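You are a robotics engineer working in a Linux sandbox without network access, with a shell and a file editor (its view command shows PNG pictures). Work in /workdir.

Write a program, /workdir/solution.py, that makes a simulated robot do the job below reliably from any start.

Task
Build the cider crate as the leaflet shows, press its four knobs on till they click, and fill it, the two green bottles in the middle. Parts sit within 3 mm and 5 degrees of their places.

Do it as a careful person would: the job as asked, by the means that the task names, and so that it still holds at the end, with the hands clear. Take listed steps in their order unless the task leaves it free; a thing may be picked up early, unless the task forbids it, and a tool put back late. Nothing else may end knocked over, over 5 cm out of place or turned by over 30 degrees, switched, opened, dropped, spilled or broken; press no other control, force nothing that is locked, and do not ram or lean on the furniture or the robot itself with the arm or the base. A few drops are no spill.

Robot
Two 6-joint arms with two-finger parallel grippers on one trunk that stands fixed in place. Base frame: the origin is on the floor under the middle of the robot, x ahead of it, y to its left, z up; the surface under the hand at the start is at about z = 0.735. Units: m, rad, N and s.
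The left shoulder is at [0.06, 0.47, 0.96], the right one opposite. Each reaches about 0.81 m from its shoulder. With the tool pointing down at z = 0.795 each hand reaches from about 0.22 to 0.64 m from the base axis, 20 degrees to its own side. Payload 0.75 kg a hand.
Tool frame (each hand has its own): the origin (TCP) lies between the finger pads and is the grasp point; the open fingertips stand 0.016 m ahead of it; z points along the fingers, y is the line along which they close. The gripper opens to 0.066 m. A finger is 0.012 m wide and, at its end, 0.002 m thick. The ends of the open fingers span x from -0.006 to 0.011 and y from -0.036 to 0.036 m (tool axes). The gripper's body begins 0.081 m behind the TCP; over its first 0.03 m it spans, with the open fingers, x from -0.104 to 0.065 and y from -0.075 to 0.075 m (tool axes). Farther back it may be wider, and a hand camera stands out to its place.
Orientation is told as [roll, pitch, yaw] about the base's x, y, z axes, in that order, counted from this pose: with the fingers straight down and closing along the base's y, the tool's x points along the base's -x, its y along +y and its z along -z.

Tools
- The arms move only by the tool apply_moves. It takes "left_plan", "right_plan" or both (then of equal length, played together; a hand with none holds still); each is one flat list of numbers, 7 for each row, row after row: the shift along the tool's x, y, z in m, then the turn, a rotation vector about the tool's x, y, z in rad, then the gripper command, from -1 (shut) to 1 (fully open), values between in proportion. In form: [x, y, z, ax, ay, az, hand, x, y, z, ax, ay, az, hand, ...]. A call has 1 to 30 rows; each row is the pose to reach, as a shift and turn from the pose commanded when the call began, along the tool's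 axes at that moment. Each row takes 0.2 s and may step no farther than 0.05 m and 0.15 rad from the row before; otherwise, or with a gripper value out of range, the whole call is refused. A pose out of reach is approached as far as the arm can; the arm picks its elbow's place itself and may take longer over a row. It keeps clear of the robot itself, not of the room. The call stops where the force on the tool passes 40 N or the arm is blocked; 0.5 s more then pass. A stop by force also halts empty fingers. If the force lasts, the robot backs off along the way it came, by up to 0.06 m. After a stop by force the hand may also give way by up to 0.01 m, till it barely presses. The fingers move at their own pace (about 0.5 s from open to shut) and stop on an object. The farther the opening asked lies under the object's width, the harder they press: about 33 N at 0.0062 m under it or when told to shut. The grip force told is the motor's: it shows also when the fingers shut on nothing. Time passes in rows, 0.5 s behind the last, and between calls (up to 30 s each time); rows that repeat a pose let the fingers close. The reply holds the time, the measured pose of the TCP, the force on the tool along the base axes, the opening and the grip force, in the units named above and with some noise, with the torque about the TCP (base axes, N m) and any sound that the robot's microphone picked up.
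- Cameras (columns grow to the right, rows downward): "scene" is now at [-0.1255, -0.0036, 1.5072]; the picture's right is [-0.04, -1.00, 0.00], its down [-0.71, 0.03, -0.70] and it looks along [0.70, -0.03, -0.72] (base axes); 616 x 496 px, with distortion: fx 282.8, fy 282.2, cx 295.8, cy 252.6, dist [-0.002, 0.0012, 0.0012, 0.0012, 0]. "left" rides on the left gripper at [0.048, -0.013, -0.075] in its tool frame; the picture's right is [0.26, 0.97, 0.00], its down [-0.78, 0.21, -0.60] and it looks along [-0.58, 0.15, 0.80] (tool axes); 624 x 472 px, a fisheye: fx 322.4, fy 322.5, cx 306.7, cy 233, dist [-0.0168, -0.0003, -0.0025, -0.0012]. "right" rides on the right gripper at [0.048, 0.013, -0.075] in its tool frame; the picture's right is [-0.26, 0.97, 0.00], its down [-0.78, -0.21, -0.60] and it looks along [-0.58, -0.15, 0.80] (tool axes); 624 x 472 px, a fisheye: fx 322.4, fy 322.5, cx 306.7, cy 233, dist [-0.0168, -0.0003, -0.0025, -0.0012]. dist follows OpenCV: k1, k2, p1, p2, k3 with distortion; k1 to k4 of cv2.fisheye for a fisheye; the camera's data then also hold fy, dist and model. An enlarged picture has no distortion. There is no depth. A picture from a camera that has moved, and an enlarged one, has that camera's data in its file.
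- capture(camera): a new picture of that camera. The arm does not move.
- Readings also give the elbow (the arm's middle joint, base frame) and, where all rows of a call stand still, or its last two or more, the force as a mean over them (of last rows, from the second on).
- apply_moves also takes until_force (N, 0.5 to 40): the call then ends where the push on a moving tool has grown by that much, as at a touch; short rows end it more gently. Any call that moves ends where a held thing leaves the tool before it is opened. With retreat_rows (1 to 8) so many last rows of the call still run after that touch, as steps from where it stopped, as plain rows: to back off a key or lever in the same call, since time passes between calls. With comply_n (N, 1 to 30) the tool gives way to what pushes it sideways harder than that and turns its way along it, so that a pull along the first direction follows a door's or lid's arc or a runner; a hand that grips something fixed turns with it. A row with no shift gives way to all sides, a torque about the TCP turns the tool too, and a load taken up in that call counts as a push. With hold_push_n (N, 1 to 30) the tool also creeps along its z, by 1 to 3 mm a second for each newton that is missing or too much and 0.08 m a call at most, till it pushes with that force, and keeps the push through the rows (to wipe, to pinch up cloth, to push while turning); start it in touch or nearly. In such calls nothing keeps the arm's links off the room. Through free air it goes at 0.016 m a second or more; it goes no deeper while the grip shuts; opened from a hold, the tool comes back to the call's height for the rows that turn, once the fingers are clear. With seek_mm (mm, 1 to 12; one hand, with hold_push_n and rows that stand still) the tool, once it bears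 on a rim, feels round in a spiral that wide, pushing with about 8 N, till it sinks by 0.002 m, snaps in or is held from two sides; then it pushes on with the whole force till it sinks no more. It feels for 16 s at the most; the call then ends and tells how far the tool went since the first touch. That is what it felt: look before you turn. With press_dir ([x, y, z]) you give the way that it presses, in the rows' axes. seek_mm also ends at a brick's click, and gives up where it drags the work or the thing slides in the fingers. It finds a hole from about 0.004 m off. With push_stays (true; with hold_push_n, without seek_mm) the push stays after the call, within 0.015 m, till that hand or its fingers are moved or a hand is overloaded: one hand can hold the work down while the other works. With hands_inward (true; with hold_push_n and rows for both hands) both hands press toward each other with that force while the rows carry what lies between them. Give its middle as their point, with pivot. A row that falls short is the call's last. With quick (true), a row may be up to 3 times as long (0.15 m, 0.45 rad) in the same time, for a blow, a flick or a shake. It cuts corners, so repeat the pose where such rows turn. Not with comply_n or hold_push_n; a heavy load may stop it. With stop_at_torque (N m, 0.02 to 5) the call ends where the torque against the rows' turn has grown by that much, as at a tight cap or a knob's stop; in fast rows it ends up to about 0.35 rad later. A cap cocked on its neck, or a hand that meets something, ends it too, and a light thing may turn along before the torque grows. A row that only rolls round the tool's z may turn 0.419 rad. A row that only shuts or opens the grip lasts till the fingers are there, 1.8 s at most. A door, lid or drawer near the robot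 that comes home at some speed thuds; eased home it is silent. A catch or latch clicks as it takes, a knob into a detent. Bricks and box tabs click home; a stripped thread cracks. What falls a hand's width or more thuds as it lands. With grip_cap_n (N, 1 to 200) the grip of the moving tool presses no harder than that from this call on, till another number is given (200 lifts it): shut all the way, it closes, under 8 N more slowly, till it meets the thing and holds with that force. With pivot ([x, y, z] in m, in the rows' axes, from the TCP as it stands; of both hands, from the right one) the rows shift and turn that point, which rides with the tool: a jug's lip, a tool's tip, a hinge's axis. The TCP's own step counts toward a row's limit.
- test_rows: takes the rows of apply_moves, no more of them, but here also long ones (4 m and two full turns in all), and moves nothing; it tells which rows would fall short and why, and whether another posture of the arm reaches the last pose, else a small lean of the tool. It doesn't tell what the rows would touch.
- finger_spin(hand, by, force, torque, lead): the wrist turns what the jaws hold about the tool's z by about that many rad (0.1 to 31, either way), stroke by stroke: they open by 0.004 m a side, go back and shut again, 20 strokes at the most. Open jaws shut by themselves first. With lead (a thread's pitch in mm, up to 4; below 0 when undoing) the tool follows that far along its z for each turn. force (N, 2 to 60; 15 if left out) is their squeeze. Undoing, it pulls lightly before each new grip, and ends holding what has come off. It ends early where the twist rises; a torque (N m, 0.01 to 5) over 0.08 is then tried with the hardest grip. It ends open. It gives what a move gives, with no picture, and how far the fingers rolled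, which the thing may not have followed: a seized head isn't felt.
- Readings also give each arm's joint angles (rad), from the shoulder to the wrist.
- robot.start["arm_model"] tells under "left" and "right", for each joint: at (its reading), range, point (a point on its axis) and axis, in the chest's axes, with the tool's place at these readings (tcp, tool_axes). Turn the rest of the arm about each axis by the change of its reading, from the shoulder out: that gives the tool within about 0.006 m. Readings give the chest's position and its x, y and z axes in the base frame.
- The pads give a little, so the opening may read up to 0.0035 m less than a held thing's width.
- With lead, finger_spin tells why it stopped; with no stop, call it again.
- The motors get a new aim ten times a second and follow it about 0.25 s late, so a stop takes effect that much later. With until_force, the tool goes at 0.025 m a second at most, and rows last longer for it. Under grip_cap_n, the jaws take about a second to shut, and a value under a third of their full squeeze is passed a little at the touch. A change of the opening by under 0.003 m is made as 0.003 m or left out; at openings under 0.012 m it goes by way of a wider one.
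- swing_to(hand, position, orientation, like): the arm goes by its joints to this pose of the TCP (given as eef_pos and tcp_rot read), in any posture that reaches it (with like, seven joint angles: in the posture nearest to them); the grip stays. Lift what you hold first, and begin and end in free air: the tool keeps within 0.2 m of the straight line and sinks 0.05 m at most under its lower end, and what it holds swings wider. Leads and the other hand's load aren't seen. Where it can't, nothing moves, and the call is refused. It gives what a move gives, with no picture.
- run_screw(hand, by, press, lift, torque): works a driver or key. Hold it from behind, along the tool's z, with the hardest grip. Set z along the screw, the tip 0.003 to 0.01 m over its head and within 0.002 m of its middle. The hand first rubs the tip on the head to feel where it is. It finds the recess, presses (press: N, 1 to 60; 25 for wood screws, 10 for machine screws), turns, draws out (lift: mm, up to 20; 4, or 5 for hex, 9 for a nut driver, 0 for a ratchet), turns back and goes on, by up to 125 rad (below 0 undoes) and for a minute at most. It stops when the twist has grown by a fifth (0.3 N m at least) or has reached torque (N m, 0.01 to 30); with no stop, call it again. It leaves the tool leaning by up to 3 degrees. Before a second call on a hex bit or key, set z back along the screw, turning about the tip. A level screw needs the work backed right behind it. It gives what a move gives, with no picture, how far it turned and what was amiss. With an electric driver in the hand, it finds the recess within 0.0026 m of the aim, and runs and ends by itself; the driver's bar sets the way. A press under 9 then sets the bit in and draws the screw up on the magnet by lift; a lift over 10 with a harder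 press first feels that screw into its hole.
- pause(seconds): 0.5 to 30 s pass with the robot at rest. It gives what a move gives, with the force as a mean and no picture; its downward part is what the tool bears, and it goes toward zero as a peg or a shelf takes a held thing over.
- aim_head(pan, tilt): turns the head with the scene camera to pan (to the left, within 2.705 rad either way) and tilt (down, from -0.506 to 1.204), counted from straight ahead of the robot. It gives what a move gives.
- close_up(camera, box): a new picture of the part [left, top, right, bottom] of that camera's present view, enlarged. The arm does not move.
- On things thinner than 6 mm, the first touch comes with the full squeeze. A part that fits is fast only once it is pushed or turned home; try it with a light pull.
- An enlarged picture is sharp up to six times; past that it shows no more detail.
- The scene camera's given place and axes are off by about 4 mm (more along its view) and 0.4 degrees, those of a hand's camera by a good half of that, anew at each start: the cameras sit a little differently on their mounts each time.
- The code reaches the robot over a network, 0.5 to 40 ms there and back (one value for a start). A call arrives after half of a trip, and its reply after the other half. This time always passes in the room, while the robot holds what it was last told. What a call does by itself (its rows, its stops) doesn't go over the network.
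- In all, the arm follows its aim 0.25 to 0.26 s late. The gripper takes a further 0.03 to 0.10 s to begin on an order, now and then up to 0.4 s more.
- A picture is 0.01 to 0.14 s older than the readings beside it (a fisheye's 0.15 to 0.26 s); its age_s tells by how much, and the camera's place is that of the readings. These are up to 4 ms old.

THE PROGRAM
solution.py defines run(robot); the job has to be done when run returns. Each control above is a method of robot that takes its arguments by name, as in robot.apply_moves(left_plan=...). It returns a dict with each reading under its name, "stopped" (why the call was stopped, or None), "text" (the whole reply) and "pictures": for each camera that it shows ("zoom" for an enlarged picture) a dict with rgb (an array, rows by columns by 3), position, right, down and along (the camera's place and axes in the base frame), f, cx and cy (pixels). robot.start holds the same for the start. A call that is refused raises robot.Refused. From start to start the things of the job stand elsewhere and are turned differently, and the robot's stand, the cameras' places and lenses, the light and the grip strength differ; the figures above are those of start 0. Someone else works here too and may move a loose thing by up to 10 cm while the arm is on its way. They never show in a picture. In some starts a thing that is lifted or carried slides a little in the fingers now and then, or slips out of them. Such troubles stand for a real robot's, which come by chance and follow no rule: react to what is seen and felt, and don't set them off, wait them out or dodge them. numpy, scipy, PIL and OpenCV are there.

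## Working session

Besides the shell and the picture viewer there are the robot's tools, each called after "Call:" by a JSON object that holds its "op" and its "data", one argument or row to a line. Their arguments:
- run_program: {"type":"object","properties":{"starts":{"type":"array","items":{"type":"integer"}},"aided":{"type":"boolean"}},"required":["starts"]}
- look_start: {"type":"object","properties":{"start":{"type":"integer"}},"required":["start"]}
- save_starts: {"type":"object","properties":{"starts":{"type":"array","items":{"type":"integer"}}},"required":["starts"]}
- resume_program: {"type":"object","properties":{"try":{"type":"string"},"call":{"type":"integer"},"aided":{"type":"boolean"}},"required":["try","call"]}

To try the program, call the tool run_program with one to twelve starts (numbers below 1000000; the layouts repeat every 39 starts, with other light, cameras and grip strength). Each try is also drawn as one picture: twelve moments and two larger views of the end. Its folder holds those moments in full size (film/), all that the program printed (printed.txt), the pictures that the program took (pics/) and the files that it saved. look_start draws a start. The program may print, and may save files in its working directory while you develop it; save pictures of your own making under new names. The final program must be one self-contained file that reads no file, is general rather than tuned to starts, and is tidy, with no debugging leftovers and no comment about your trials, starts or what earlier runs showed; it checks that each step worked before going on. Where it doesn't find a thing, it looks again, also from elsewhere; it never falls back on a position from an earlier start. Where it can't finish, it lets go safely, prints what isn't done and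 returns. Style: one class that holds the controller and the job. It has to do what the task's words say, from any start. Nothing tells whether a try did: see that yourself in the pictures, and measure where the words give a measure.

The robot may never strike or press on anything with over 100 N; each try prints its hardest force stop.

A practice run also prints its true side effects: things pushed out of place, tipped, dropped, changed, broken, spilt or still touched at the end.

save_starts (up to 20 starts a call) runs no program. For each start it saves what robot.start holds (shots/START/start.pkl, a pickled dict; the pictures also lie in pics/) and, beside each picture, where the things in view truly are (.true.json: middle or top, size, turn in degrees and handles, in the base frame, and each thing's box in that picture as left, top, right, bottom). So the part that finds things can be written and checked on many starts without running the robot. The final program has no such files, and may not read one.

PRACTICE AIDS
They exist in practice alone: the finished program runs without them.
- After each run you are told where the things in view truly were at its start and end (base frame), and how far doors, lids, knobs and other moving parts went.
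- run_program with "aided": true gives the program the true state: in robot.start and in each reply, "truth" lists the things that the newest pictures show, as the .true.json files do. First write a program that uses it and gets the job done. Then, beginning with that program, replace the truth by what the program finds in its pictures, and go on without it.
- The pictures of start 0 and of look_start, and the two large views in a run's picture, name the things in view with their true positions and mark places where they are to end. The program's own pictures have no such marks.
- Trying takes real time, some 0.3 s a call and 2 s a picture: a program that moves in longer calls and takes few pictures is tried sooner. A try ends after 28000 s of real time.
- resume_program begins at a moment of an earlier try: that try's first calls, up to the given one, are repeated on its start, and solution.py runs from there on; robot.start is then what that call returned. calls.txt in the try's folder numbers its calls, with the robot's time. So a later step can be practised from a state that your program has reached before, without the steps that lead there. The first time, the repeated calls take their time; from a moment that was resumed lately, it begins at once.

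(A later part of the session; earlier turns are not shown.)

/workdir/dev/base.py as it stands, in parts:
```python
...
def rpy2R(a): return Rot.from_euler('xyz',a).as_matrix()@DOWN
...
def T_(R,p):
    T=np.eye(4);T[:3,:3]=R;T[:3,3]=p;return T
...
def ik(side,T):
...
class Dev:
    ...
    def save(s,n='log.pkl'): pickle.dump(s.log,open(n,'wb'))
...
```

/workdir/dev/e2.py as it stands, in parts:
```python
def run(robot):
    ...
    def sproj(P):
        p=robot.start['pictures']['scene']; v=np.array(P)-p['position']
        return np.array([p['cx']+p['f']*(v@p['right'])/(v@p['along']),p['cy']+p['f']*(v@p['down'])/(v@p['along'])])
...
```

View /workdir/v/a.png

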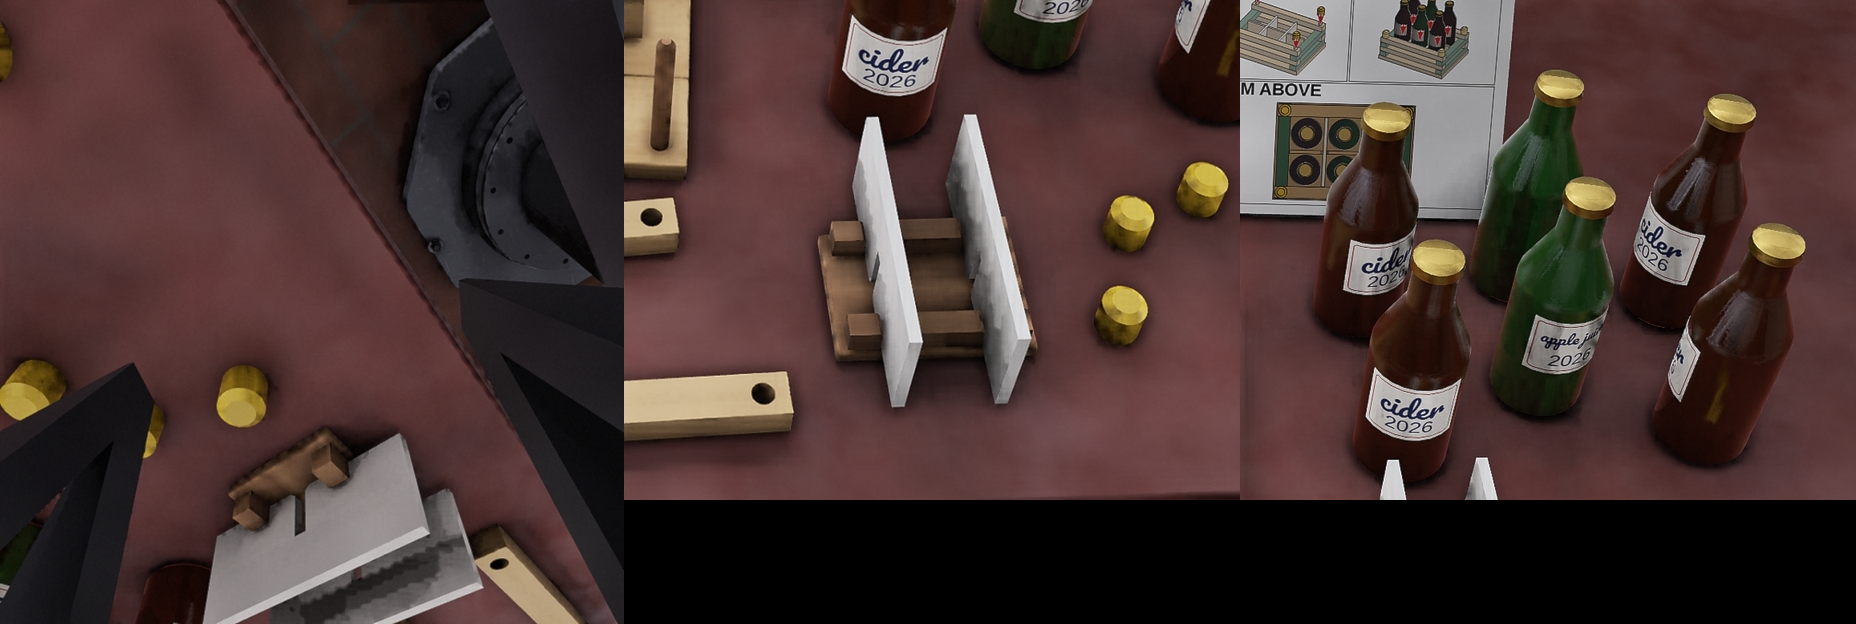

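```bash
cd /workdir; mkdir -p src; cat > src/p1_geometry.py <<'EOF'
"""Build the cider crate with two soft arms, guided by a model that is fitted to the pictures.

Every part has a model made of blocks and cones. The same models predict the edges that a
camera should see (to measure poses), and tell whether a hand has room (to plan moves).
Lengths are in metres, angles in radians; a pose is a 4 x 4 matrix in the base frame.
"""
from functools import lru_cache
from itertools import product
from types import SimpleNamespace as Record

import cv2
import numpy as np
from scipy.spatial.transform import Rotation

TABLE = 0.735
HANDS = ("left", "right")
UP = np.array([0.0, 0.0, 1.0])
DOWN = np.diag([-1.0, 1.0, -1.0])       # tool axes at roll = pitch = yaw = 0

# The kit. A part's origin is the middle of its underside, its x runs along its length.
FLOOR_TOP, BOARD_TOP, POST_TOP = 0.012, 0.072, 0.100
POST_X, POST_Y, SLOT_X, CELL_X, CELL_Y = 0.110, 0.076, 0.034, 0.068, 0.034
SLAT_WIDTH, SLAT_HEIGHT = 0.022, 0.018
SLAT_LENGTH = {"long": 0.246, "short": 0.178}
DIVIDER_HEIGHT, RACK_BED = 0.060, 0.008
KNOB_HEIGHT, KNOB_RADIUS = 0.024, 0.011
BOTTLE_HEIGHT, BOTTLE_RADIUS = 0.169, 0.028

# Rough colours in top light; only the sense of the step across an edge is relied on.
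RED, WOOD, POST, GREEN = (115, 66, 68), (222, 196, 142), (175, 130, 90), (88, 155, 118)
WHITE, YELLOW, GOLD, HOLE = (225, 225, 228), (222, 190, 70), (225, 192, 105), (30, 25, 18)
BROWN_GLASS, GREEN_GLASS, RACK, METAL = (72, 30, 22), (38, 76, 38), (125, 88, 58), (58, 58, 66)


# ---------------------------------------------------------------- poses

def turn(vector):
    return Rotation.from_rotvec(np.asarray(vector, float)).as_matrix()


def turn_of(matrix):
    return Rotation.from_matrix(matrix[:3, :3]).as_rotvec()


def pose(place=(0, 0, 0), axes=None):
    result = np.eye(4)
    result[:3, 3] = place
    if axes is not None:
        result[:3, :3] = axes
    return result


def upright(x, y, z, yaw=0.0):
    return pose((x, y, z), turn((0, 0, yaw)))


def inverse(a):
    return pose(-a[:3, :3].T @ a[:3, 3], a[:3, :3].T)


def carry(a, points):
    return np.asarray(points, float) @ a[:3, :3].T + a[:3, 3]


def shifted(a, by):
    return pose(a[:3, 3] + by, a[:3, :3])


def twist(a):
    return np.concatenate([a[:3, 3], turn_of(a)])


def untwist(six):
    return pose(six[:3], turn(six[3:]))


def yaw_of(a):
    return np.arctan2(a[1, 0], a[0, 0])


def tilt_of(a):
    return np.arccos(np.clip(a[2, 2], -1, 1))


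def wrap(angle, period=2 * np.pi):
    return (angle + period / 2) % period - period / 2


def length(vectors):
    return np.linalg.norm(vectors, axis=-1)


def unit(vectors):
    return vectors / np.maximum(length(vectors), 1e-12)[..., None]


# ---------------------------------------------------------------- shapes

CORNERS = np.array(list(product((0, 1), repeat=3)))
BLOCK_EDGES = [(a, b) for a in range(8) for b in range(a) if a ^ b in (1, 2, 4)]
BLOCK_FACES = [np.flatnonzero(CORNERS[:, axis] == side) for axis in range(3) for side in (0, 1)]


def block(low, high, colour):
    """A box between two opposite corners."""
    return np.where(CORNERS, np.maximum(low, high), np.minimum(low, high)).astype(float), colour


def wedge(first, second, colour):
    """A block between two level rectangles, each given as (x0, x1, y0, y1, z)."""
    ends = (first, second)
    return np.array([(ends[k][i], ends[k][2 + j], ends[k][4]) for i, j, k in CORNERS]), colour


def lathe(profile, colour, x=0.0, y=0.0):
    """A body round an upright axis, from (radius, height) points, as a list of cones."""
    return [(x, y, z0, max(z1, z0 + 1e-4), r0, r1, *colour)
            for (r0, z0), (r1, z1) in zip(profile, profile[1:])]


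def shape(blocks=(), cones=()):
    """Collect blocks and cones with their face planes and with samples along their edges."""
    cones = np.array(cones, float).reshape(-1, 9)
    normals, offsets, points, tangents = [], [], [np.zeros((0, 3))], [np.zeros((0, 3))]
    for corners, _ in blocks:
        for face in BLOCK_FACES:
            a, b, c, d = corners[face]
            normal = unit(np.cross(d - a, c - b))
            normal *= np.sign(normal @ (corners[face].mean(0) - corners.mean(0)))
            normals.append(normal)
            offsets.append((corners @ normal).max())
        for a, b in BLOCK_EDGES:
            span = corners[b] - corners[a]
            count = int(round(length(span) / 0.004))
            points.append(corners[a] + np.outer((np.arange(count) + 0.5) / max(count, 1), span))
            tangents.append(np.tile(unit(span), (count, 1)))
    rims = {(x, y, round(z, 3), r): z for x, y, z0, z1, r0, r1 in cones[:, :6]
            for z, r in ((z0, r0), (z1, r1)) if r > 0.002}
    for (x, y, _, radius), z in rims.items():
        angle = np.linspace(0, 2 * np.pi, int(10 + radius * 1100), endpoint=False)
        cos, sin, flat = np.cos(angle), np.sin(angle), np.zeros_like(angle)
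        points.append(np.stack([x + radius * cos, y + radius * sin, z + flat], 1))
        tangents.append(np.stack([-sin, cos, flat], 1))
    points = np.concatenate(points)
    low, high = points.min(0), points.max(0)
    return Record(normals=np.reshape(normals, (-1, 6, 3)), offsets=np.reshape(offsets, (-1, 6)),
                  colours=np.array([colour for _, colour in blocks], float), cones=cones,
                  corners=[corners for corners, _ in blocks], points=points,
                  tangents=np.concatenate(tangents), low=low, high=high,
                  middle=(low + high) / 2, radius=length(high - low) / 2 + 0.002)


def slat_shape(kind, colour):
    half, width = SLAT_LENGTH[kind] / 2, SLAT_WIDTH / 2
    holes = [cone for x in (0.013 - half, half - 0.013) for profile in
             ([(0, -0.0002), (0.006, -0.0001)], [(0.006, SLAT_HEIGHT), (0, SLAT_HEIGHT)])
             for cone in lathe(profile, HOLE, x)]
    return shape([block((-half, -width, 0), (half, width, SLAT_HEIGHT), colour)], holes)


def crate_shape():
    waist = FLOOR_TOP + 0.030
    blocks = [block((-0.125, -0.09, 0), (0.125, 0.09, FLOOR_TOP), WOOD),
              block((-0.098, -0.003, FLOOR_TOP), (0.098, 0.003, waist), WOOD)]
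    blocks += [block((a, -0.003, waist), (b, 0.003, BOARD_TOP), WOOD)
               for a, b in ((-0.098, -0.038), (-0.030, 0.030), (0.038, 0.098))]
    post = [(0.005, FLOOR_TOP), (0.005, POST_TOP - 0.004), (0.0025, POST_TOP), (0, POST_TOP)]
    return shape(blocks, [cone for x in (-POST_X, POST_X) for y in (-POST_Y, POST_Y)
                          for cone in lathe(post, POST, x, y)])


def bottle_shape(colour):
    glass = [(0.026, 0), (BOTTLE_RADIUS, 0.003), (BOTTLE_RADIUS, 0.105), (0.0125, 0.140),
             (0.012, 0.162)]
    cap = [(0, 0.1619), (0.014, 0.162), (0.014, 0.168), (0.012, BOTTLE_HEIGHT), (0, BOTTLE_HEIGHT)]
    return shape(cones=lathe(glass, colour) + lathe(cap, GOLD))


SHAPES = {
    "crate": crate_shape(),
    "long": slat_shape("long", WOOD),
    "short": slat_shape("short", GREEN),
    "divider": shape([block((-0.064, -0.003, 0.030), (0.064, 0.003, DIVIDER_HEIGHT), WHITE),
                      block((-0.064, -0.003, 0), (-0.004, 0.003, 0.030), WHITE),
                      block((0.004, -0.003, 0), (0.064, 0.003, 0.030), WHITE)]),
    "knob": shape(cones=lathe([(0, 0), (KNOB_RADIUS, 0), (KNOB_RADIUS, 0.020),
                               (0.007, KNOB_HEIGHT), (0, KNOB_HEIGHT)], YELLOW)),
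    "brown": bottle_shape(BROWN_GLASS),
    "green": bottle_shape(GREEN_GLASS),
    "rack": shape([block((-0.035, -0.045, 0), (0.035, 0.045, RACK_BED), RACK)] +
                  [block((x - 0.005, -0.040, RACK_BED), (x + 0.005, 0.040, 0.024), RACK)
                   for x in (-0.025, 0.025)]),
}


@lru_cache(maxsize=None)
def hand_shape(opening_mm):
    """Fingers, their rail, the wrist and the camera housing, in the tool frame."""
    gap = opening_mm / 2000
    blocks = [block((-0.022, -0.075, -0.115), (0.030, 0.075, -0.081), METAL),
              block((-0.022, -0.022, -0.215), (0.026, 0.022, -0.115), METAL),
              block((-0.108, -0.026, -0.135), (-0.022, 0.026, -0.084), METAL)]
    for side in (-1, 1):
        def level(x0, x1, thickness, z, side=side):
            return x0, x1, side * gap, side * (gap + thickness), z
        knuckle = level(-0.018, 0.022, 0.028, -0.045)
        blocks += [wedge(level(-0.003, 0.009, 0.002, 0.016), knuckle, METAL),
                   wedge(knuckle, level(-0.020, 0.022, 0.034, -0.081), METAL)]
    return shape(blocks)


def hit_shape(form, origin, rays):
    """Distance, shape-frame normal and colour where each ray first meets the shape."""
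    depth = np.full(len(rays), np.inf)
    normal, colour = np.zeros((len(rays), 3)), np.zeros((len(rays), 3))
    index = np.arange(len(rays))
    with np.errstate(divide="ignore", invalid="ignore"):
        if len(form.normals):
            slope = (rays @ form.normals.reshape(-1, 3).T).reshape(len(rays), -1, 6)
            reach = (form.offsets - form.normals @ origin) / slope
            entries = np.where(slope < 0, reach, -np.inf)
            enter, leave = entries.max(2), np.where(slope >= 0, reach, np.inf).min(2)
            enter = np.where((enter < leave) & (enter > 0), enter, np.inf)
            best = enter.argmin(1)
            depth, colour = enter[index, best], form.colours[best]
            normal = form.normals[best, entries[index, best].argmax(1)]
        if len(form.cones):
            x, y, z0, z1, r0, r1 = form.cones[:, :6].T
            flare = (r1 - r0) / (z1 - z0)
            ox, oy, radius = origin[0] - x, origin[1] - y, r0 + flare * (origin[2] - z0)
            dx, dy, dz = rays[:, :1], rays[:, 1:2], rays[:, 2:]
            a = dx * dx + dy * dy - (flare * dz) ** 2
            b = ox * dx + oy * dy - flare * dz * radius
            root = np.sqrt(b * b - a * (ox * ox + oy * oy - radius * radius))
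            reach = np.stack([(-b - root) / a, (-b + root) / a])
            z = origin[2] + reach * dz
            reach = np.where((z >= z0) & (z <= z1) & (reach > 0), reach, np.inf).min(0)
            best = reach.argmin(1)
            reach = reach[index, best]
            nearer = np.flatnonzero(reach < depth)
            best = best[nearer]
            radial = unit(origin[:2] + reach[nearer, None] * rays[nearer, :2] - form.cones[best, :2])
            normal[nearer] = unit(np.column_stack([radial, -flare[best]]))
            depth[nearer], colour[nearer] = reach[nearer], form.cones[best, 6:]
    return depth, normal, colour


def cast(bodies, origin, rays):
    """Distance, shaded colour and body number (-1: the table) that each ray meets first."""
    depth = np.where(rays[:, 2] < -1e-6, (TABLE - origin[2]) / np.minimum(rays[:, 2], -1e-6), 9.0)
    colour, owner = np.tile(np.array(RED, float), (len(rays), 1)), np.full(len(rays), -1)
    for number, body in enumerate(bodies):
        to_middle = carry(body.pose, body.shape.middle) - origin
        along = rays @ to_middle
        near = np.flatnonzero(to_middle @ to_middle - along ** 2 < body.shape.radius ** 2)
        if not len(near):
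            continue
        axes = body.pose[:3, :3]
        reach, normal, paint = hit_shape(body.shape, carry(inverse(body.pose), origin),
                                         rays[near] @ axes)
        won = reach < depth[near]
        light = 0.68 + 0.32 * (normal[won] @ axes[2])
        near = near[won]
        depth[near], colour[near], owner[near] = reach[won], paint[won] * light[:, None], number
    return depth, colour, owner


def outline(form, eye):
    """Samples of all edges of a shape, with the flanks of its cones as seen from the eye."""
    points, tangents = [form.points], [form.tangents]
    for x, y, z0, z1, r0, r1 in form.cones[form.cones[:, 3] - form.cones[:, 2] > 0.003, :6]:
        away = np.hypot(eye[0] - x, eye[1] - y)
        grazing = (r0 + (r1 - r0) / (z1 - z0) * (eye[2] - z0)) / max(away, 1e-6)
        if abs(grazing) < 1:
            count = max(1, int((z1 - z0) / 0.003))
            for side in (-1, 1):
                angle = np.arctan2(eye[1] - y, eye[0] - x) + side * np.arccos(grazing)
                a, b = (np.array([x + r * np.cos(angle), y + r * np.sin(angle), z])
                        for r, z in ((r0, z0), (r1, z1)))
                points.append(a + np.outer((np.arange(count) + 0.5) / count, b - a))
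                tangents.append(np.tile(unit(b - a), (count, 1)))
    return np.concatenate(points), np.concatenate(tangents)


# ---------------------------------------------------------------- cameras

def camera_pose(picture):
    axes = np.column_stack([picture["right"], picture["down"], picture["along"]])
    return pose(picture["position"], Rotation.from_matrix(axes).as_matrix())


def project(picture, points):
    """Pixels of points that are given in the camera's frame."""
    x, y, z = np.moveaxis(points, -1, 0)
    if picture.get("model") == "fisheye":
        radius = np.maximum(np.hypot(x, y), 1e-9)
        angle = np.minimum(np.arctan2(radius, z), 1.4)
        gain = angle * np.polyval([*picture["dist"][::-1], 1], angle * angle) / radius
        x, y = x * gain, y * gain
    else:
        z = np.maximum(z, 1e-3)
        x, y = x / z, y / z
        if "dist" in picture:
            k1, k2, p1, p2, k3 = picture["dist"]
            square = np.minimum(x * x + y * y, 4.0)
            gain = np.polyval([k3, k2, k1, 1], square)
            x, y = (x * gain + 2 * p1 * x * y + p2 * (square + 2 * x * x),
                    y * gain + 2 * p2 * x * y + p1 * (square + 2 * y * y))
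    return np.stack([picture["cx"] + picture["f"] * x,
                     picture["cy"] + picture.get("fy", picture["f"]) * y], -1)


def in_picture(picture, points, pixels, border=4):
    rows, columns = picture["rgb"].shape[:2]
    return ((pixels[..., 0] > border) & (pixels[..., 0] < columns - 1 - border) &
            (pixels[..., 1] > border) & (pixels[..., 1] < rows - 1 - border) &
            (points[..., 2] > 0.55 * length(points)))


def sample(image, pixels):
    """The image's values at a 2-d array of pixels."""
    return cv2.remap(image, pixels.astype(np.float32), None, cv2.INTER_LINEAR,
                     borderMode=cv2.BORDER_REPLICATE)


def expected_edges(view, targets, reach):
    """The edges of the targets that a view should show, each with the evidence across it.

    The evidence is the picture's colour step, in the sense that the model predicts, at every
    pixel within `reach` of the predicted place.
    """
    eye = view.body.pose @ view.mount
    back, origin = inverse(eye), eye[:3, 3]
    parts = [outline(body.shape, carry(inverse(body.pose), origin)) for body in targets]
    owner = np.concatenate([np.full(len(p), k) for k, (p, _) in enumerate(parts)])
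    local = np.concatenate([p for p, _ in parts])
    points = np.concatenate([carry(b.pose, p) for b, (p, _) in zip(targets, parts)])
    tangents = np.concatenate([t @ b.pose[:3, :3].T for b, (_, t) in zip(targets, parts)])
    rays, away = unit(points - origin), length(points - origin)
    across = np.cross(rays, tangents)
    seen = carry(back, points)
    keep = np.flatnonzero(in_picture(view.picture, seen, project(view.picture, seen)) &
                          (length(across) > 0.25))
    keep = keep[cast(view.bodies, origin, rays[keep])[0] > away[keep] - 0.001]
    aside = unit(across[keep]) * 2.0 / view.picture["f"]
    sides = [cast(view.bodies, origin, unit(rays[keep] + sign * aside)) for sign in (1, -1)]
    contrast = sides[0][1] - sides[1][1]
    usable = (length(contrast) > 28) & (np.minimum(sides[0][0], sides[1][0]) > away[keep] - 0.012)
    for sign in (1, -1):
        usable &= cast(view.robot, origin, unit(rays[keep] + sign * 4 * aside))[0] > away[keep] - 0.003
    keep, aside, contrast = keep[usable], aside[usable], contrast[usable]
    if not len(keep):
        return None
    pixels = project(view.picture, seen[keep])
    along = unit(project(view.picture, carry(back, points[keep] + 1e-4 * tangents[keep])) - pixels)
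    normals = along[:, ::-1] * (1, -1)
    outward = project(view.picture, carry(back, points[keep] + 1e-2 * aside)) - pixels
    normals *= np.sign((outward * normals).sum(1))[:, None]
    line = pixels[:, None] + np.arange(-reach - 1, reach + 2)[:, None] * normals[:, None]
    colours = sum(sample(view.image, line + k * along[:, None]) for k in (-1.2, 0, 1.2)) / 3
    steps = (colours[:, 2:] - colours[:, :-2]) / 2
    evidence = np.einsum("nsc,nc->ns", steps, unit(contrast))
    evidence *= evidence > 0.6 * length(steps)
    return Record(view=view, owner=owner[keep], local=local[keep], pixels=pixels, normals=normals,
                  evidence=evidence, contrast=length(contrast))


def edge_offsets(edges, targets, slots):
    """How far the model's edges now lie from where they were sampled, and the derivatives."""
    view = edges.view
    eye = view.body.pose @ view.mount
    poses = np.array([body.pose for body in targets])[edges.owner]
    points = np.einsum("nij,nj->ni", poses[:, :3, :3], edges.local) + poses[:, :3, 3]
    probes = carry(inverse(eye), points + np.vstack([np.zeros(3), 1e-5 * np.eye(3)])[:, None])
    moved = ((project(view.picture, probes) - edges.pixels) * edges.normals).sum(2)
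    slope = ((moved[1:] - moved[0]) / 1e-5).T
    jacobian = np.zeros((len(points), 6 * len(slots)))
    for number, body in [(-1, view.body), *enumerate(targets)]:
        if id(body) in slots:
            rows = edges.owner == number if number >= 0 else slice(None)
            lever = np.cross(points[rows] - body.pose[:3, 3], slope[rows])
            change = np.hstack([slope[rows] @ body.pose[:3, :3], lever @ body.pose[:3, :3]])
            jacobian[rows, slots[id(body)]] += change if number >= 0 else -change
    return moved[0], jacobian


def belief(body, spread, base=None, expected=None):
    """A prior: the body's pose (relative to base, if given) with a spread along its own axes."""
    if expected is None:
        expected = body.pose.copy() if base is None else inverse(base.pose) @ body.pose
    return Record(body=body, base=base, expected=expected, spread=np.asarray(spread, float))


def belief_terms(beliefs, slots):
    """Information matrix and gradient of the priors."""
    size = 6 * len(slots)
    information, gradient = np.zeros((size, size)), np.zeros(size)
    for prior in beliefs:
        relative = prior.body.pose if prior.base is None else inverse(prior.base.pose) @ prior.body.pose
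        jacobian = np.zeros((6, size))
        if id(prior.body) in slots:
            jacobian[:, slots[id(prior.body)]] = np.eye(6)
        if id(prior.base) in slots:
            back = relative[:3, :3].T
            lever = back @ np.cross(relative[:3, 3], np.eye(3))
            jacobian[:, slots[id(prior.base)]] = -np.block([[back, lever], [np.zeros((3, 3)), back]])
        jacobian /= prior.spread[:, None]
        information += jacobian.T @ jacobian
        gradient += jacobian.T @ (twist(inverse(prior.expected) @ relative) / prior.spread)
    return information, gradient


def edge_peaks(edges, reach):
    """Place and strength (0 to 1) of the local maxima of the evidence."""
    before, here, after = edges.evidence[:, :-2], edges.evidence[:, 1:-1], edges.evidence[:, 2:]
    strength = np.clip(here / (2.0 + 0.07 * edges.contrast[:, None]), 0, 1)
    strength *= (here > before) & (here >= after) & (strength > 0.3)
    refined = 0.5 * (before - after) / np.minimum(before - 2 * here + after, -1e-6)
    return np.arange(1 - reach, reach) + np.clip(refined, -0.5, 0.5), strength


def search_poses(views, targets, free, beliefs, reach):
    """Coarse stage: move the free bodies to where most edges meet some evidence."""
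    slots = {id(body): slice(6 * k, 6 * k + 6) for k, body in enumerate(free)}
    sets = [e for e in (expected_edges(view, targets, reach) for view in views) if e]
    if not sets:
        return
    jacobian = np.vstack([edge_offsets(edges, targets, slots)[1] for edges in sets])
    strength = np.vstack([edge_peaks(edges, reach)[1] for edges in sets]).astype(np.float32)
    thinned = slice(None, None, 1 + len(strength) // 500)
    jacobian, strength = jacobian[thinned], strength[thinned]
    information, gradient = belief_terms(beliefs, slots)
    centre = -np.linalg.solve(information, gradient)
    mean, scatter = centre, 2.0 * np.linalg.inv(information)
    draws, rows = np.random.default_rng(0), np.arange(len(strength))[:, None]
    tries = np.zeros((1, len(mean)))
    for width in np.geomspace(reach / 5, 1.0, 7):
        distance = np.arange(strength.shape[1])
        closeness = np.exp(-0.5 * ((distance[:, None] - distance) / width) ** 2).astype(np.float32)
        support = np.pad(np.minimum(strength @ closeness, 1), ((0, 0), (1, 1)))
        tries = np.vstack([tries[:20], draws.multivariate_normal(mean, scatter, 1200, method="eigh")])
        columns = np.clip(np.rint(jacobian @ tries.T).astype(int) + reach, 0, 2 * reach)
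        surprise = (((tries - centre) @ information) * (tries - centre)).sum(1)
        tries = tries[np.argsort(0.3 * surprise - support[rows, columns].sum(0))[:60]]
        mean, scatter = tries[:15].mean(0), 0.85 * np.cov(tries.T) + 0.15 * scatter
    for body in free:
        body.pose = body.pose @ untwist(tries[0][slots[id(body)]])


def fit_poses(views, targets, beliefs, reaches=(16,)):
    """Fit the bodies that have beliefs, so that the targets' edges match the views.

    Returns the covariance of each free body and, for each view and target, how many edge
    samples were expected and how many of them were found.
    """
    free = list({id(prior.body): prior.body for prior in beliefs}.values())
    slots = {id(body): slice(6 * k, 6 * k + 6) for k, body in enumerate(free)}
    for reach in reaches:
        search_poses(views, targets, free, beliefs, reach)
    expected, found = np.zeros((2, len(views), len(targets)))
    for reach, gates in ((8, (5, 4, 3, 2.5)), (4, (2.5, 2, 1.6, 1.6))):
        sets = [expected_edges(view, targets, reach) for view in views]
        peaks = [edges and edge_peaks(edges, reach) for edges in sets]
        for gate in gates:
            information, gradient = belief_terms(beliefs, slots)
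            for number, edges in enumerate(sets):
                if edges is None:
                    continue
                moved, jacobian = edge_offsets(edges, targets, slots)
                misses = moved[:, None] - peaks[number][0]
                weights = peaks[number][1] * np.maximum(1 - (misses / gate) ** 2, 0) ** 2
                chosen = np.arange(len(moved)), weights.argmax(1)
                weighted = jacobian.T * weights[chosen] / EDGE_NOISE ** 2
                information += weighted @ jacobian
                gradient += weighted @ misses[chosen]
                expected[number] = np.bincount(edges.owner, minlength=len(targets))
                found[number] = np.bincount(edges.owner, weights[chosen] > 0.1, len(targets))
            step = -np.linalg.solve(information, gradient)
            for body in free:
                body.pose = body.pose @ untwist(step[slots[id(body)]])
    scatter = np.linalg.inv(information)
    return Record(expected=expected, found=found,
                  scatter={key: scatter[slot, slot] for key, slot in slots.items()})

EOF
sed -i 's/^DOWN = np.diag.*/&\nEDGE_NOISE = 1.5                        # pixels; generous, since neighbouring samples err alike/' src/p1_geometry.py
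cat > dev/viz.py <<'EOF'
import numpy as np, cv2
from PIL import Image
def overlay(S, view, targets, scale=2, crop=None, robot=False):
    im=cv2.resize(view.picture['rgb'],None,fx=scale,fy=scale,interpolation=cv2.INTER_CUBIC)
    e=S.expected_edges(view,targets,4) if targets else None
    if e:
        at,st=S.edge_peaks(e,4); ok=((np.abs(at)<1.3)&(st>0)).any(1)
        for p,o in zip(e.pixels,ok):
            cv2.circle(im,tuple(int(round(v*16)) for v in (p+.5)*scale-.5),14,(0,255,255) if o else (255,0,255),-1,cv2.LINE_AA,4)
    if robot:
        eye=view.body.pose@view.mount
        for b in view.robot:
            P=S.carry(S.inverse(eye)@b.pose,b.shape.points); px=S.project(view.picture,P)
            for p in px[S.in_picture(view.picture,P,px,0)]: cv2.circle(im,tuple(int(round(v)) for v in (p+.5)*scale-.5),1,(255,255,0),-1)
    if crop: im=im[crop[1]*scale:crop[3]*scale,crop[0]*scale:crop[2]*scale]
    return im
def tile(ims,out,cols=2):
    w=max(i.shape[1] for i in ims);h=max(i.shape[0] for i in ims);M=np.zeros((h*((len(ims)+cols-1)//cols),w*cols,3),np.uint8)
    for k,i in enumerate(ims): M[(k//cols)*h:(k//cols)*h+i.shape[0],(k%cols)*w:(k%cols)*w+i.shape[1]]=i
    Image.fromarray(M).save(out)
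EOF
cat > dev/t1.py <<'EOF'
import sys,pickle,json,time; sys.path[:0]=['/workdir/src','/workdir/dev']
import p1_geometry as S
from p1_geometry import *
from viz import *
import base
np.set_printoptions(precision=2,suppress=True,linewidth=200)
L=pickle.load(open('/workdir/runs/005_start0/log.pkl','rb'))
K={'crate floor':'crate','short slat':'short','long slat':'long','cross divider':'divider','stubby cider bottle':'brown','stubby apple juice bottle':'green'}
def truth(s):
    return [Record(kind=K[t['name']],shape=SHAPES[K[t['name']]],pose=upright(*t['centre'][:2],t['foot_top_z'][0],np.radians(t['yaw']))) for t in json.load(open(f'/workdir/shots/{s}/pics/000_scene.true.json'))['things']]
things=truth(0)
things.append(Record(kind='rack',shape=SHAPES['rack'],pose=upright(.34,-.205,TABLE)))
def mk(p,body,mount,robot=[]): return Record(picture=p,image=cv2.GaussianBlur(p['rgb'].astype(np.float32),(0,0),.7),body=body,mount=mount,bodies=things+robot,robot=robot)
head=Record(pose=camera_pose(L[47]['pictures']['zoom']))
views=[mk(L[i]['pictures']['zoom'],head,np.eye(4)) for i in (47,48,49,50)]
if __name__=='__main__':
    t=time.time(); p0=head.pose.copy(); P0=[b.pose.copy() for b in things]
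    r=fit_poses(views,things,[belief(head,[.004,.004,.006,.007,.007,.007])],(30,12))
    print(time.time()-t,twist(inverse(p0)@head.pose)*1e3)
    r=fit_poses(views,things,[belief(head,[.004,.004,.006,.007,.007,.007])]+[belief(b,[.0005,.0005,1e-5,1e-5,1e-5,.006]) for b in things],())
    print(time.time()-t,twist(inverse(p0)@head.pose)*1e3); print(r.found.sum(0),r.expected.sum(0))
    tile([overlay(S,v,things,2,c) for v,c in zip(views,[(40,50,550,450),(150,60,616,460),(50,50,560,450),(50,60,580,480)])],'/workdir/v/a.png')
EOF
python3 dev/t1.py
```

```text
0.343930721282959 [ 0.31 -7.14 -5.07 -4.7   3.59 -9.27]
0.49068474769592285 [ 2.34 -2.39 -5.09  0.14  1.67 -9.62]
[767.  51.   0.   0.   0.   0. 322.   0. 348. 143. 145. 102.  59.  88.  78.  82.  33.] [871.  63.   0.   0.   0.   0. 323.   0. 352. 155. 155. 146. 150. 181. 148. 130. 146.]
```

View /workdir/v/a.png

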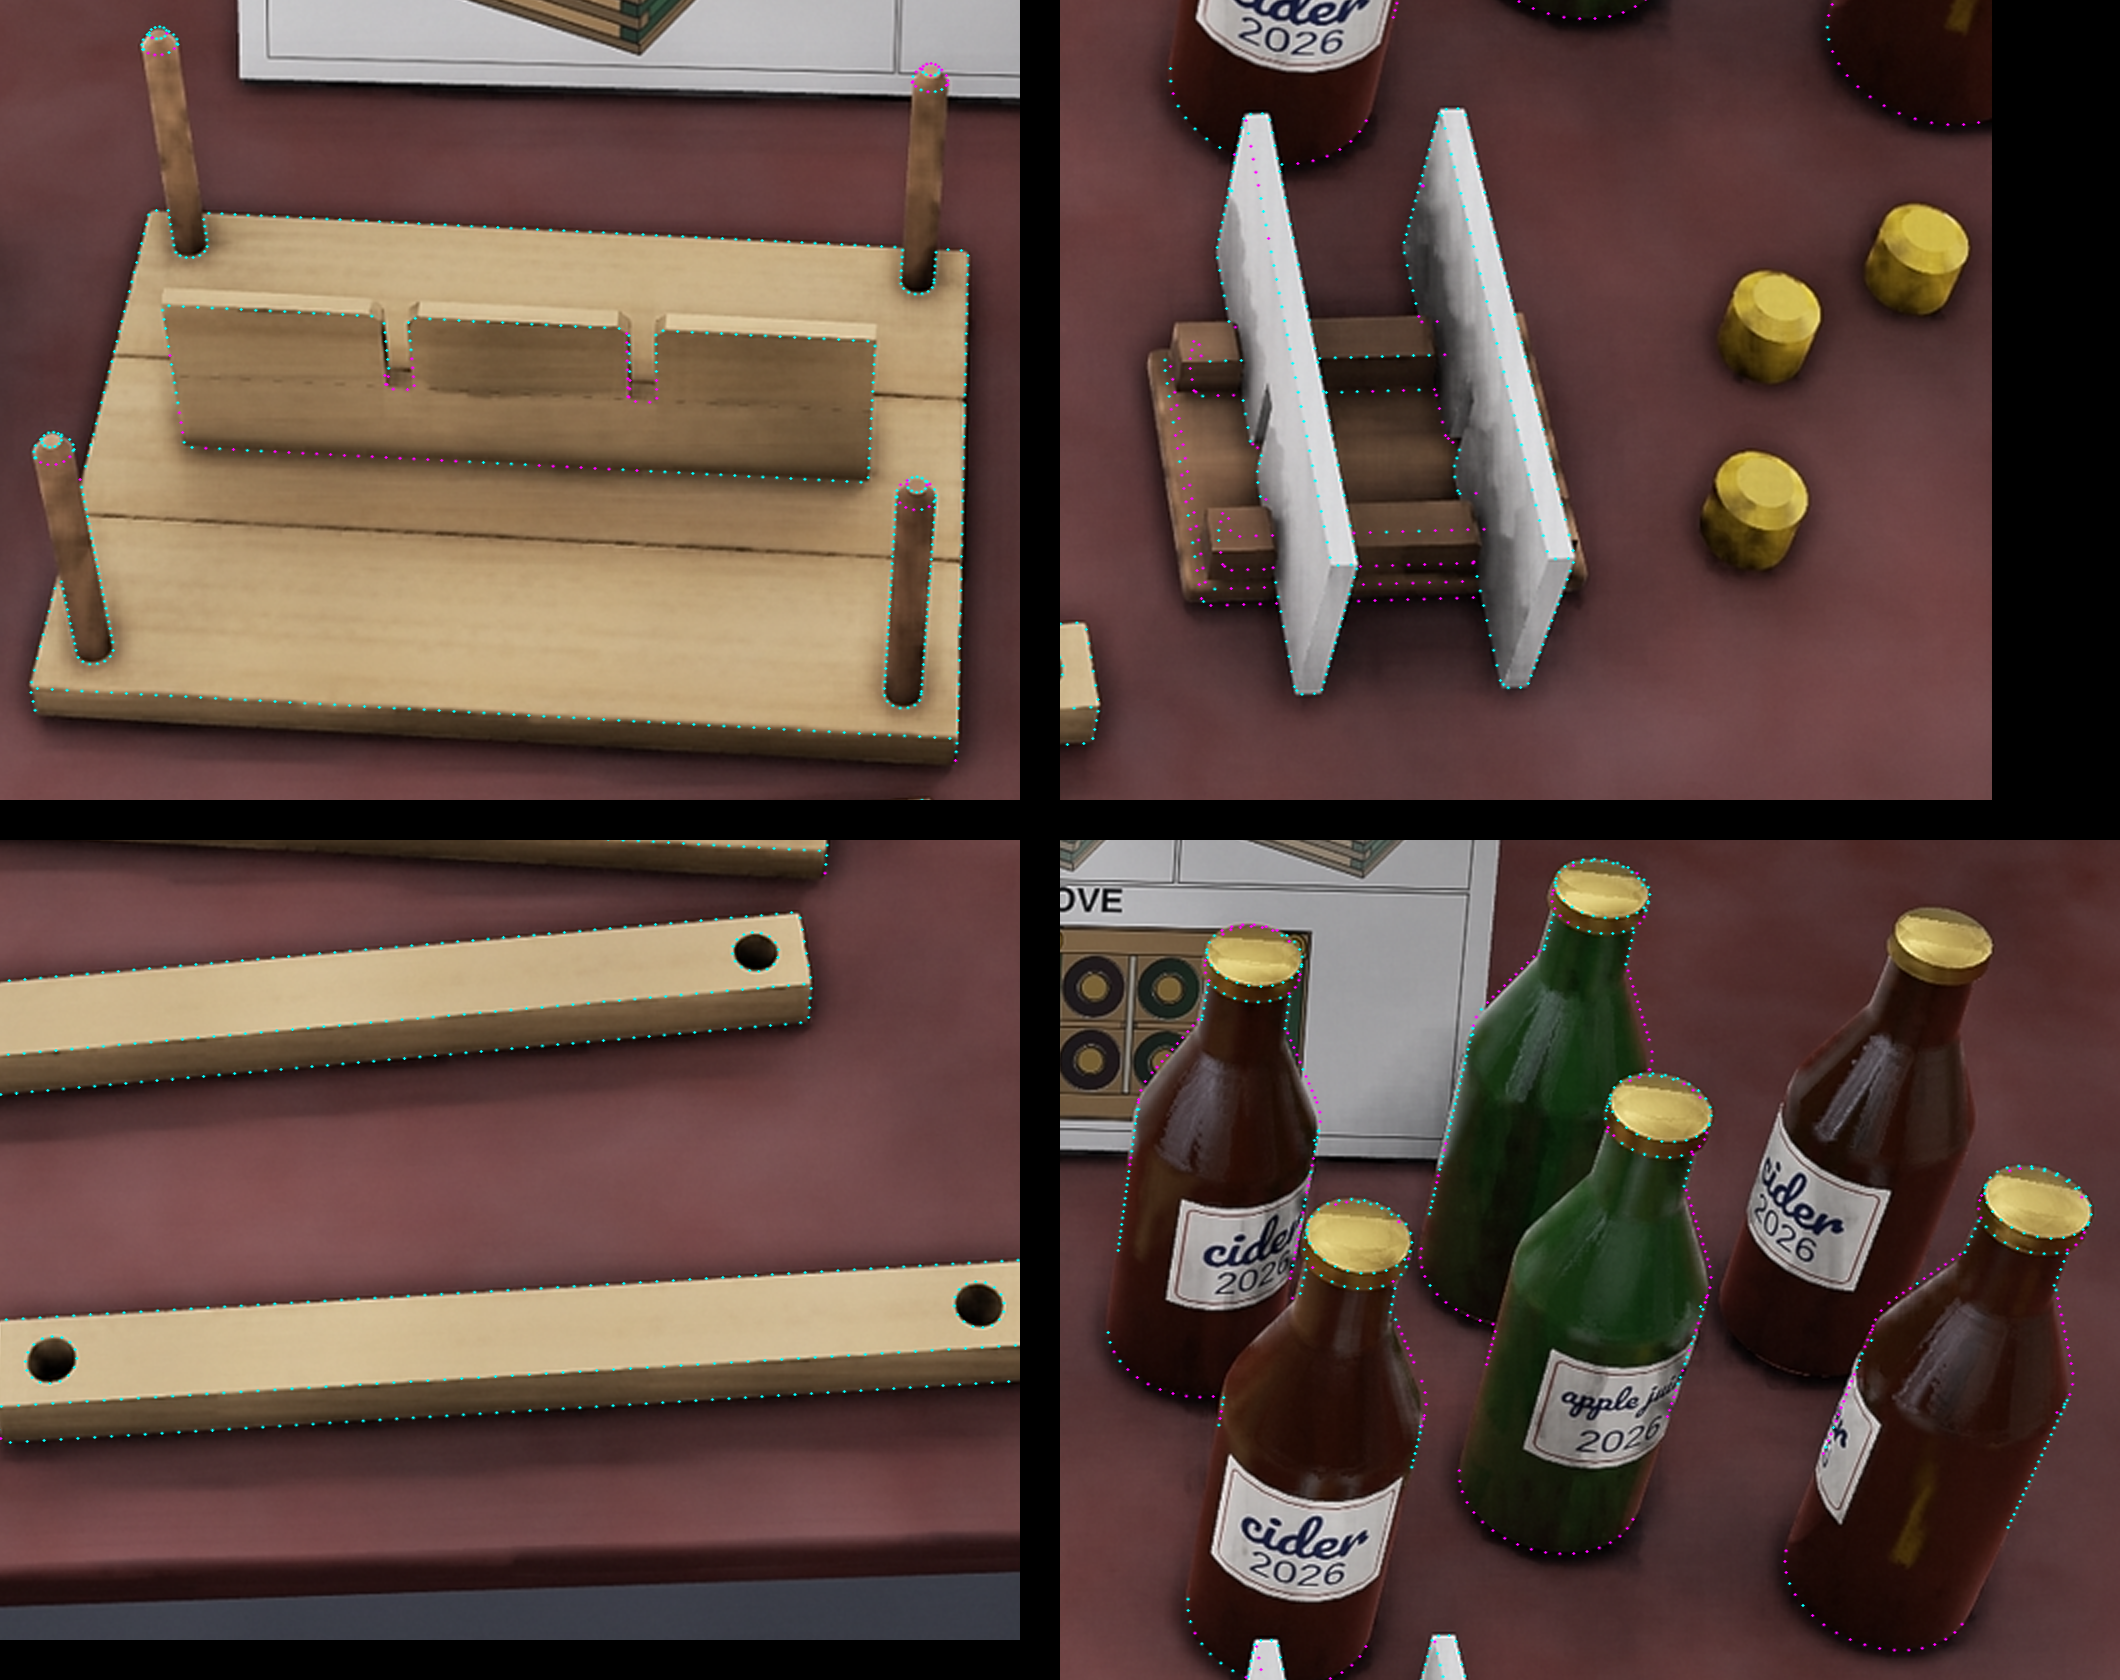

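```bash
cd /workdir; sed -i 's/(175, 130, 90)/(190, 143, 95)/' src/p1_geometry.py; cat > dev/t2.py <<'EOF'
from t1 import *
fit_poses(views,things,[belief(head,[.004,.004,.006,.007,.007,.007])],(30,12))
def onplane(p,cam,u,v,z):
    d=cam[:3,:3]@np.array([(u-p['cx'])/p['f'],(v-p['cy'])/p['f'],1]); return cam[:3,3]+d*(z-cam[2,3])/d[2]
for u,v in((508,208),(578,175),(498,298)):
    P=onplane(views[1].picture,head.pose,u,v,.759); things.append(Record(kind='knob',shape=SHAPES['knob'],pose=upright(P[0],P[1],TABLE)))
for v in views: v.bodies=things
knobs=things[-3:]
for k in knobs: fit_poses(views,[k],[belief(k,[.004,.004,1e-5,1e-5,1e-5,1e-5])],(12,))
fit_poses(views,things[:16],[belief(head,[.004,.004,.006,.007,.007,.007])]+[belief(b,[.0005,.0005,1e-5,1e-5,1e-5,.006]) for b in things[:16]],())
# hand views
HV=[]
mounts={h:inverse(base.T_(base.rpy2R(L[13]['state'][h+'_tcp_rot']),L[13]['state'][h+'_eef_pos'])) for h in ()}
for i,l in enumerate(L):
    if l.get('pictures') and 'view' in l['tag']:
        h='right' if l['tag'][0]=='r' else 'left'; st=l['state']; p=list(l['pictures'].values())[0]
        T=base.T_(base.rpy2R(st[h+'_tcp_rot']),st[h+'_eef_pos']); M=inverse(T)@camera_pose(p)
        hand=Record(pose=T.copy(),shape=hand_shape(66)); v=mk(p,hand,M,[hand])
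        r=fit_poses([v],things[:11],[belief(hand,[.006,.006,.006,.05,.05,.05])],(45,16))
        q=np.array(st[h+'_joint angles'])[[0,1,3,4,5,6]]
        print(l['tag'],list(l['pictures'])[0],int(r.found.sum()),int(r.expected.sum()),'dp',(hand.pose[:3,3]-T[:3,3])*1e3,'dr',np.degrees(turn_of(hand.pose@inverse(T))),'dq',np.degrees(wrap(base.ik(h,hand.pose)-base.ik(h,T))),'q',q)
        HV.append(v)
pickle.dump((things,views,HV),open('/workdir/v/t2.pkl','wb'))
tile([overlay(S,HV[i],things,1,None,True) for i in (0,2,3,12,14,16)],'/workdir/v/a.png',3)
EOF
cd dev; python3 t2.py
```

```text
view0 left 1015 1261 dp [-5.54 -3.96  0.67] dr [-2.68 -0.33  1.91] dq [ 0.14 -2.05  3.42  1.6  -3.55  1.85] q [0.8  0.58 1.07 0.   1.49 0.81]
view1 left 1020 1216 dp [-4.63 -2.87  1.3 ] dr [-2.77 -0.22  2.13] dq [-0.07 -1.95  3.22  1.79 -3.44  1.6 ] q [0.8  0.62 1.17 0.   1.34 0.2 ]
view2 left 993 1358 dp [-1.75 -2.26  1.14] dr [-2.51 -0.25  2.26] dq [-0.37 -1.28  1.97  1.83 -2.56  1.25] q [ 0.73  0.53  1.38  0.    1.26 -0.84]
view2 zoom 427 567 dp [-1.67 -2.18  2.6 ] dr [-2.38  0.02  2.26] dq [-0.42 -1.19  1.52  1.92 -1.91  1.17] q [ 0.73  0.53  1.38  0.    1.26 -0.84]
view3 left 875 991 dp [-6.59 -3.57  0.16] dr [-2.83 -0.16  2.07] dq [ 0.22 -2.07  3.75  1.62 -4.05  1.83] q [0.92 0.68 1.13 0.   1.33 0.92]
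view3 zoom 268 332 dp [-6.12 -4.81  1.64] dr [-2.86  0.26  2.16] dq [ 0.13 -1.72  2.82  1.98 -3.25  1.75] q [0.92 0.68 1.13 0.   1.33 0.92]
view4 left 1015 1237 dp [-4.65 -2.74  0.63] dr [-2.58 -0.54  2.58] dq [-0.01 -1.57  2.22  1.73 -2.85  1.72] q [ 0.75  0.25  1.8   0.    1.1  -0.04]
view5 left 1403 1585 dp [-6.51 -4.37  0.8 ] dr [-2.8   0.25  1.88] dq [ 0.26 -1.54  2.13  1.71 -2.84  1.92] q [0.99 0.28 1.39 0.   1.47 0.59]
view6 left 1221 1456 dp [-0.76 -1.18  1.39] dr [-2.33 -0.92  2.52] dq [-0.51 -1.32  1.87  1.71 -2.52  1.3 ] q [ 0.51  0.39  1.57  0.01  1.18 -1.06]
view7 left 1268 1487 dp [ 0.56 -2.18  1.47] dr [-2.26 -0.79  2.32] dq [-0.48 -0.94  1.26  1.72 -2.13  1.14] q [ 0.51  0.39  1.57  0.01  1.18 -1.69]
view8 left 774 840 dp [-4.52 -2.42  0.96] dr [-2.56 -1.22  2.38] dq [-0.19 -1.79  2.39  2.12 -2.96  0.79] q [0.53 0.16 2.1  0.01 0.89 0.52]
view8 zoom 266 320 dp [-3.75 -4.51  1.57] dr [-1.65 -0.63  2.51] dq [ 0.34 -1.09  1.21  1.43 -1.53  1.93] q [0.53 0.16 2.1  0.01 0.89 0.52]
rview0 right 1283 1500 dp [-1.29  5.09 -0.19] dr [ 2.54 -0.18 -1.84] dq [-0.45 -0.68  0.72  2.22 -1.54  0.53] q [ 0.56 -0.25  2.21 -0.01  1.18 -0.63]
rview1 right 967 1213 dp [-0.71  5.03  0.45] dr [ 2.3  -0.18 -2.29] dq [-0.42 -0.57  0.51  2.53 -1.32  0.15] q [ 0.57 -0.19  2.5  -0.01  0.81 -0.63]
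rview1 zoom 245 261 dp [-0.98  4.52  0.2 ] dr [ 2.25 -0.42 -2.25] dq [-0.33 -0.73  0.73  2.28 -1.56  0.36] q [ 0.57 -0.19  2.5  -0.01  0.81 -0.63]
rview2 right 533 621 dp [-1.31  4.67  1.48] dr [ 2.63  0.7  -1.81] dq [-0.6  -0.64  0.48  2.25 -1.58  0.37] q [ 0.96 -0.03  1.98 -0.01  1.19  0.96]
rview2 zoom 384 438 dp [-1.94  4.87  1.26] dr [ 2.48  0.68 -1.87] dq [-0.43 -0.59  0.47  2.14 -1.51  0.64] q [ 0.96 -0.03  1.98 -0.01  1.19  0.96]
rview3 right 1053 1177 dp [-1.    4.69  2.78] dr [ 2.62  0.97 -1.48] dq [-0.5  -0.65  0.55  2.19 -1.68  0.56] q [ 1.05  0.46  1.29 -0.01  1.39  1.05]
rview4 right 1281 1446 dp [-2.25  3.97  1.78] dr [ 2.7   0.63 -1.37] dq [-0.41 -0.98  1.21  2.18 -1.97  0.78] q [ 0.91  0.42  1.22 -0.01  1.53  0.11]
```

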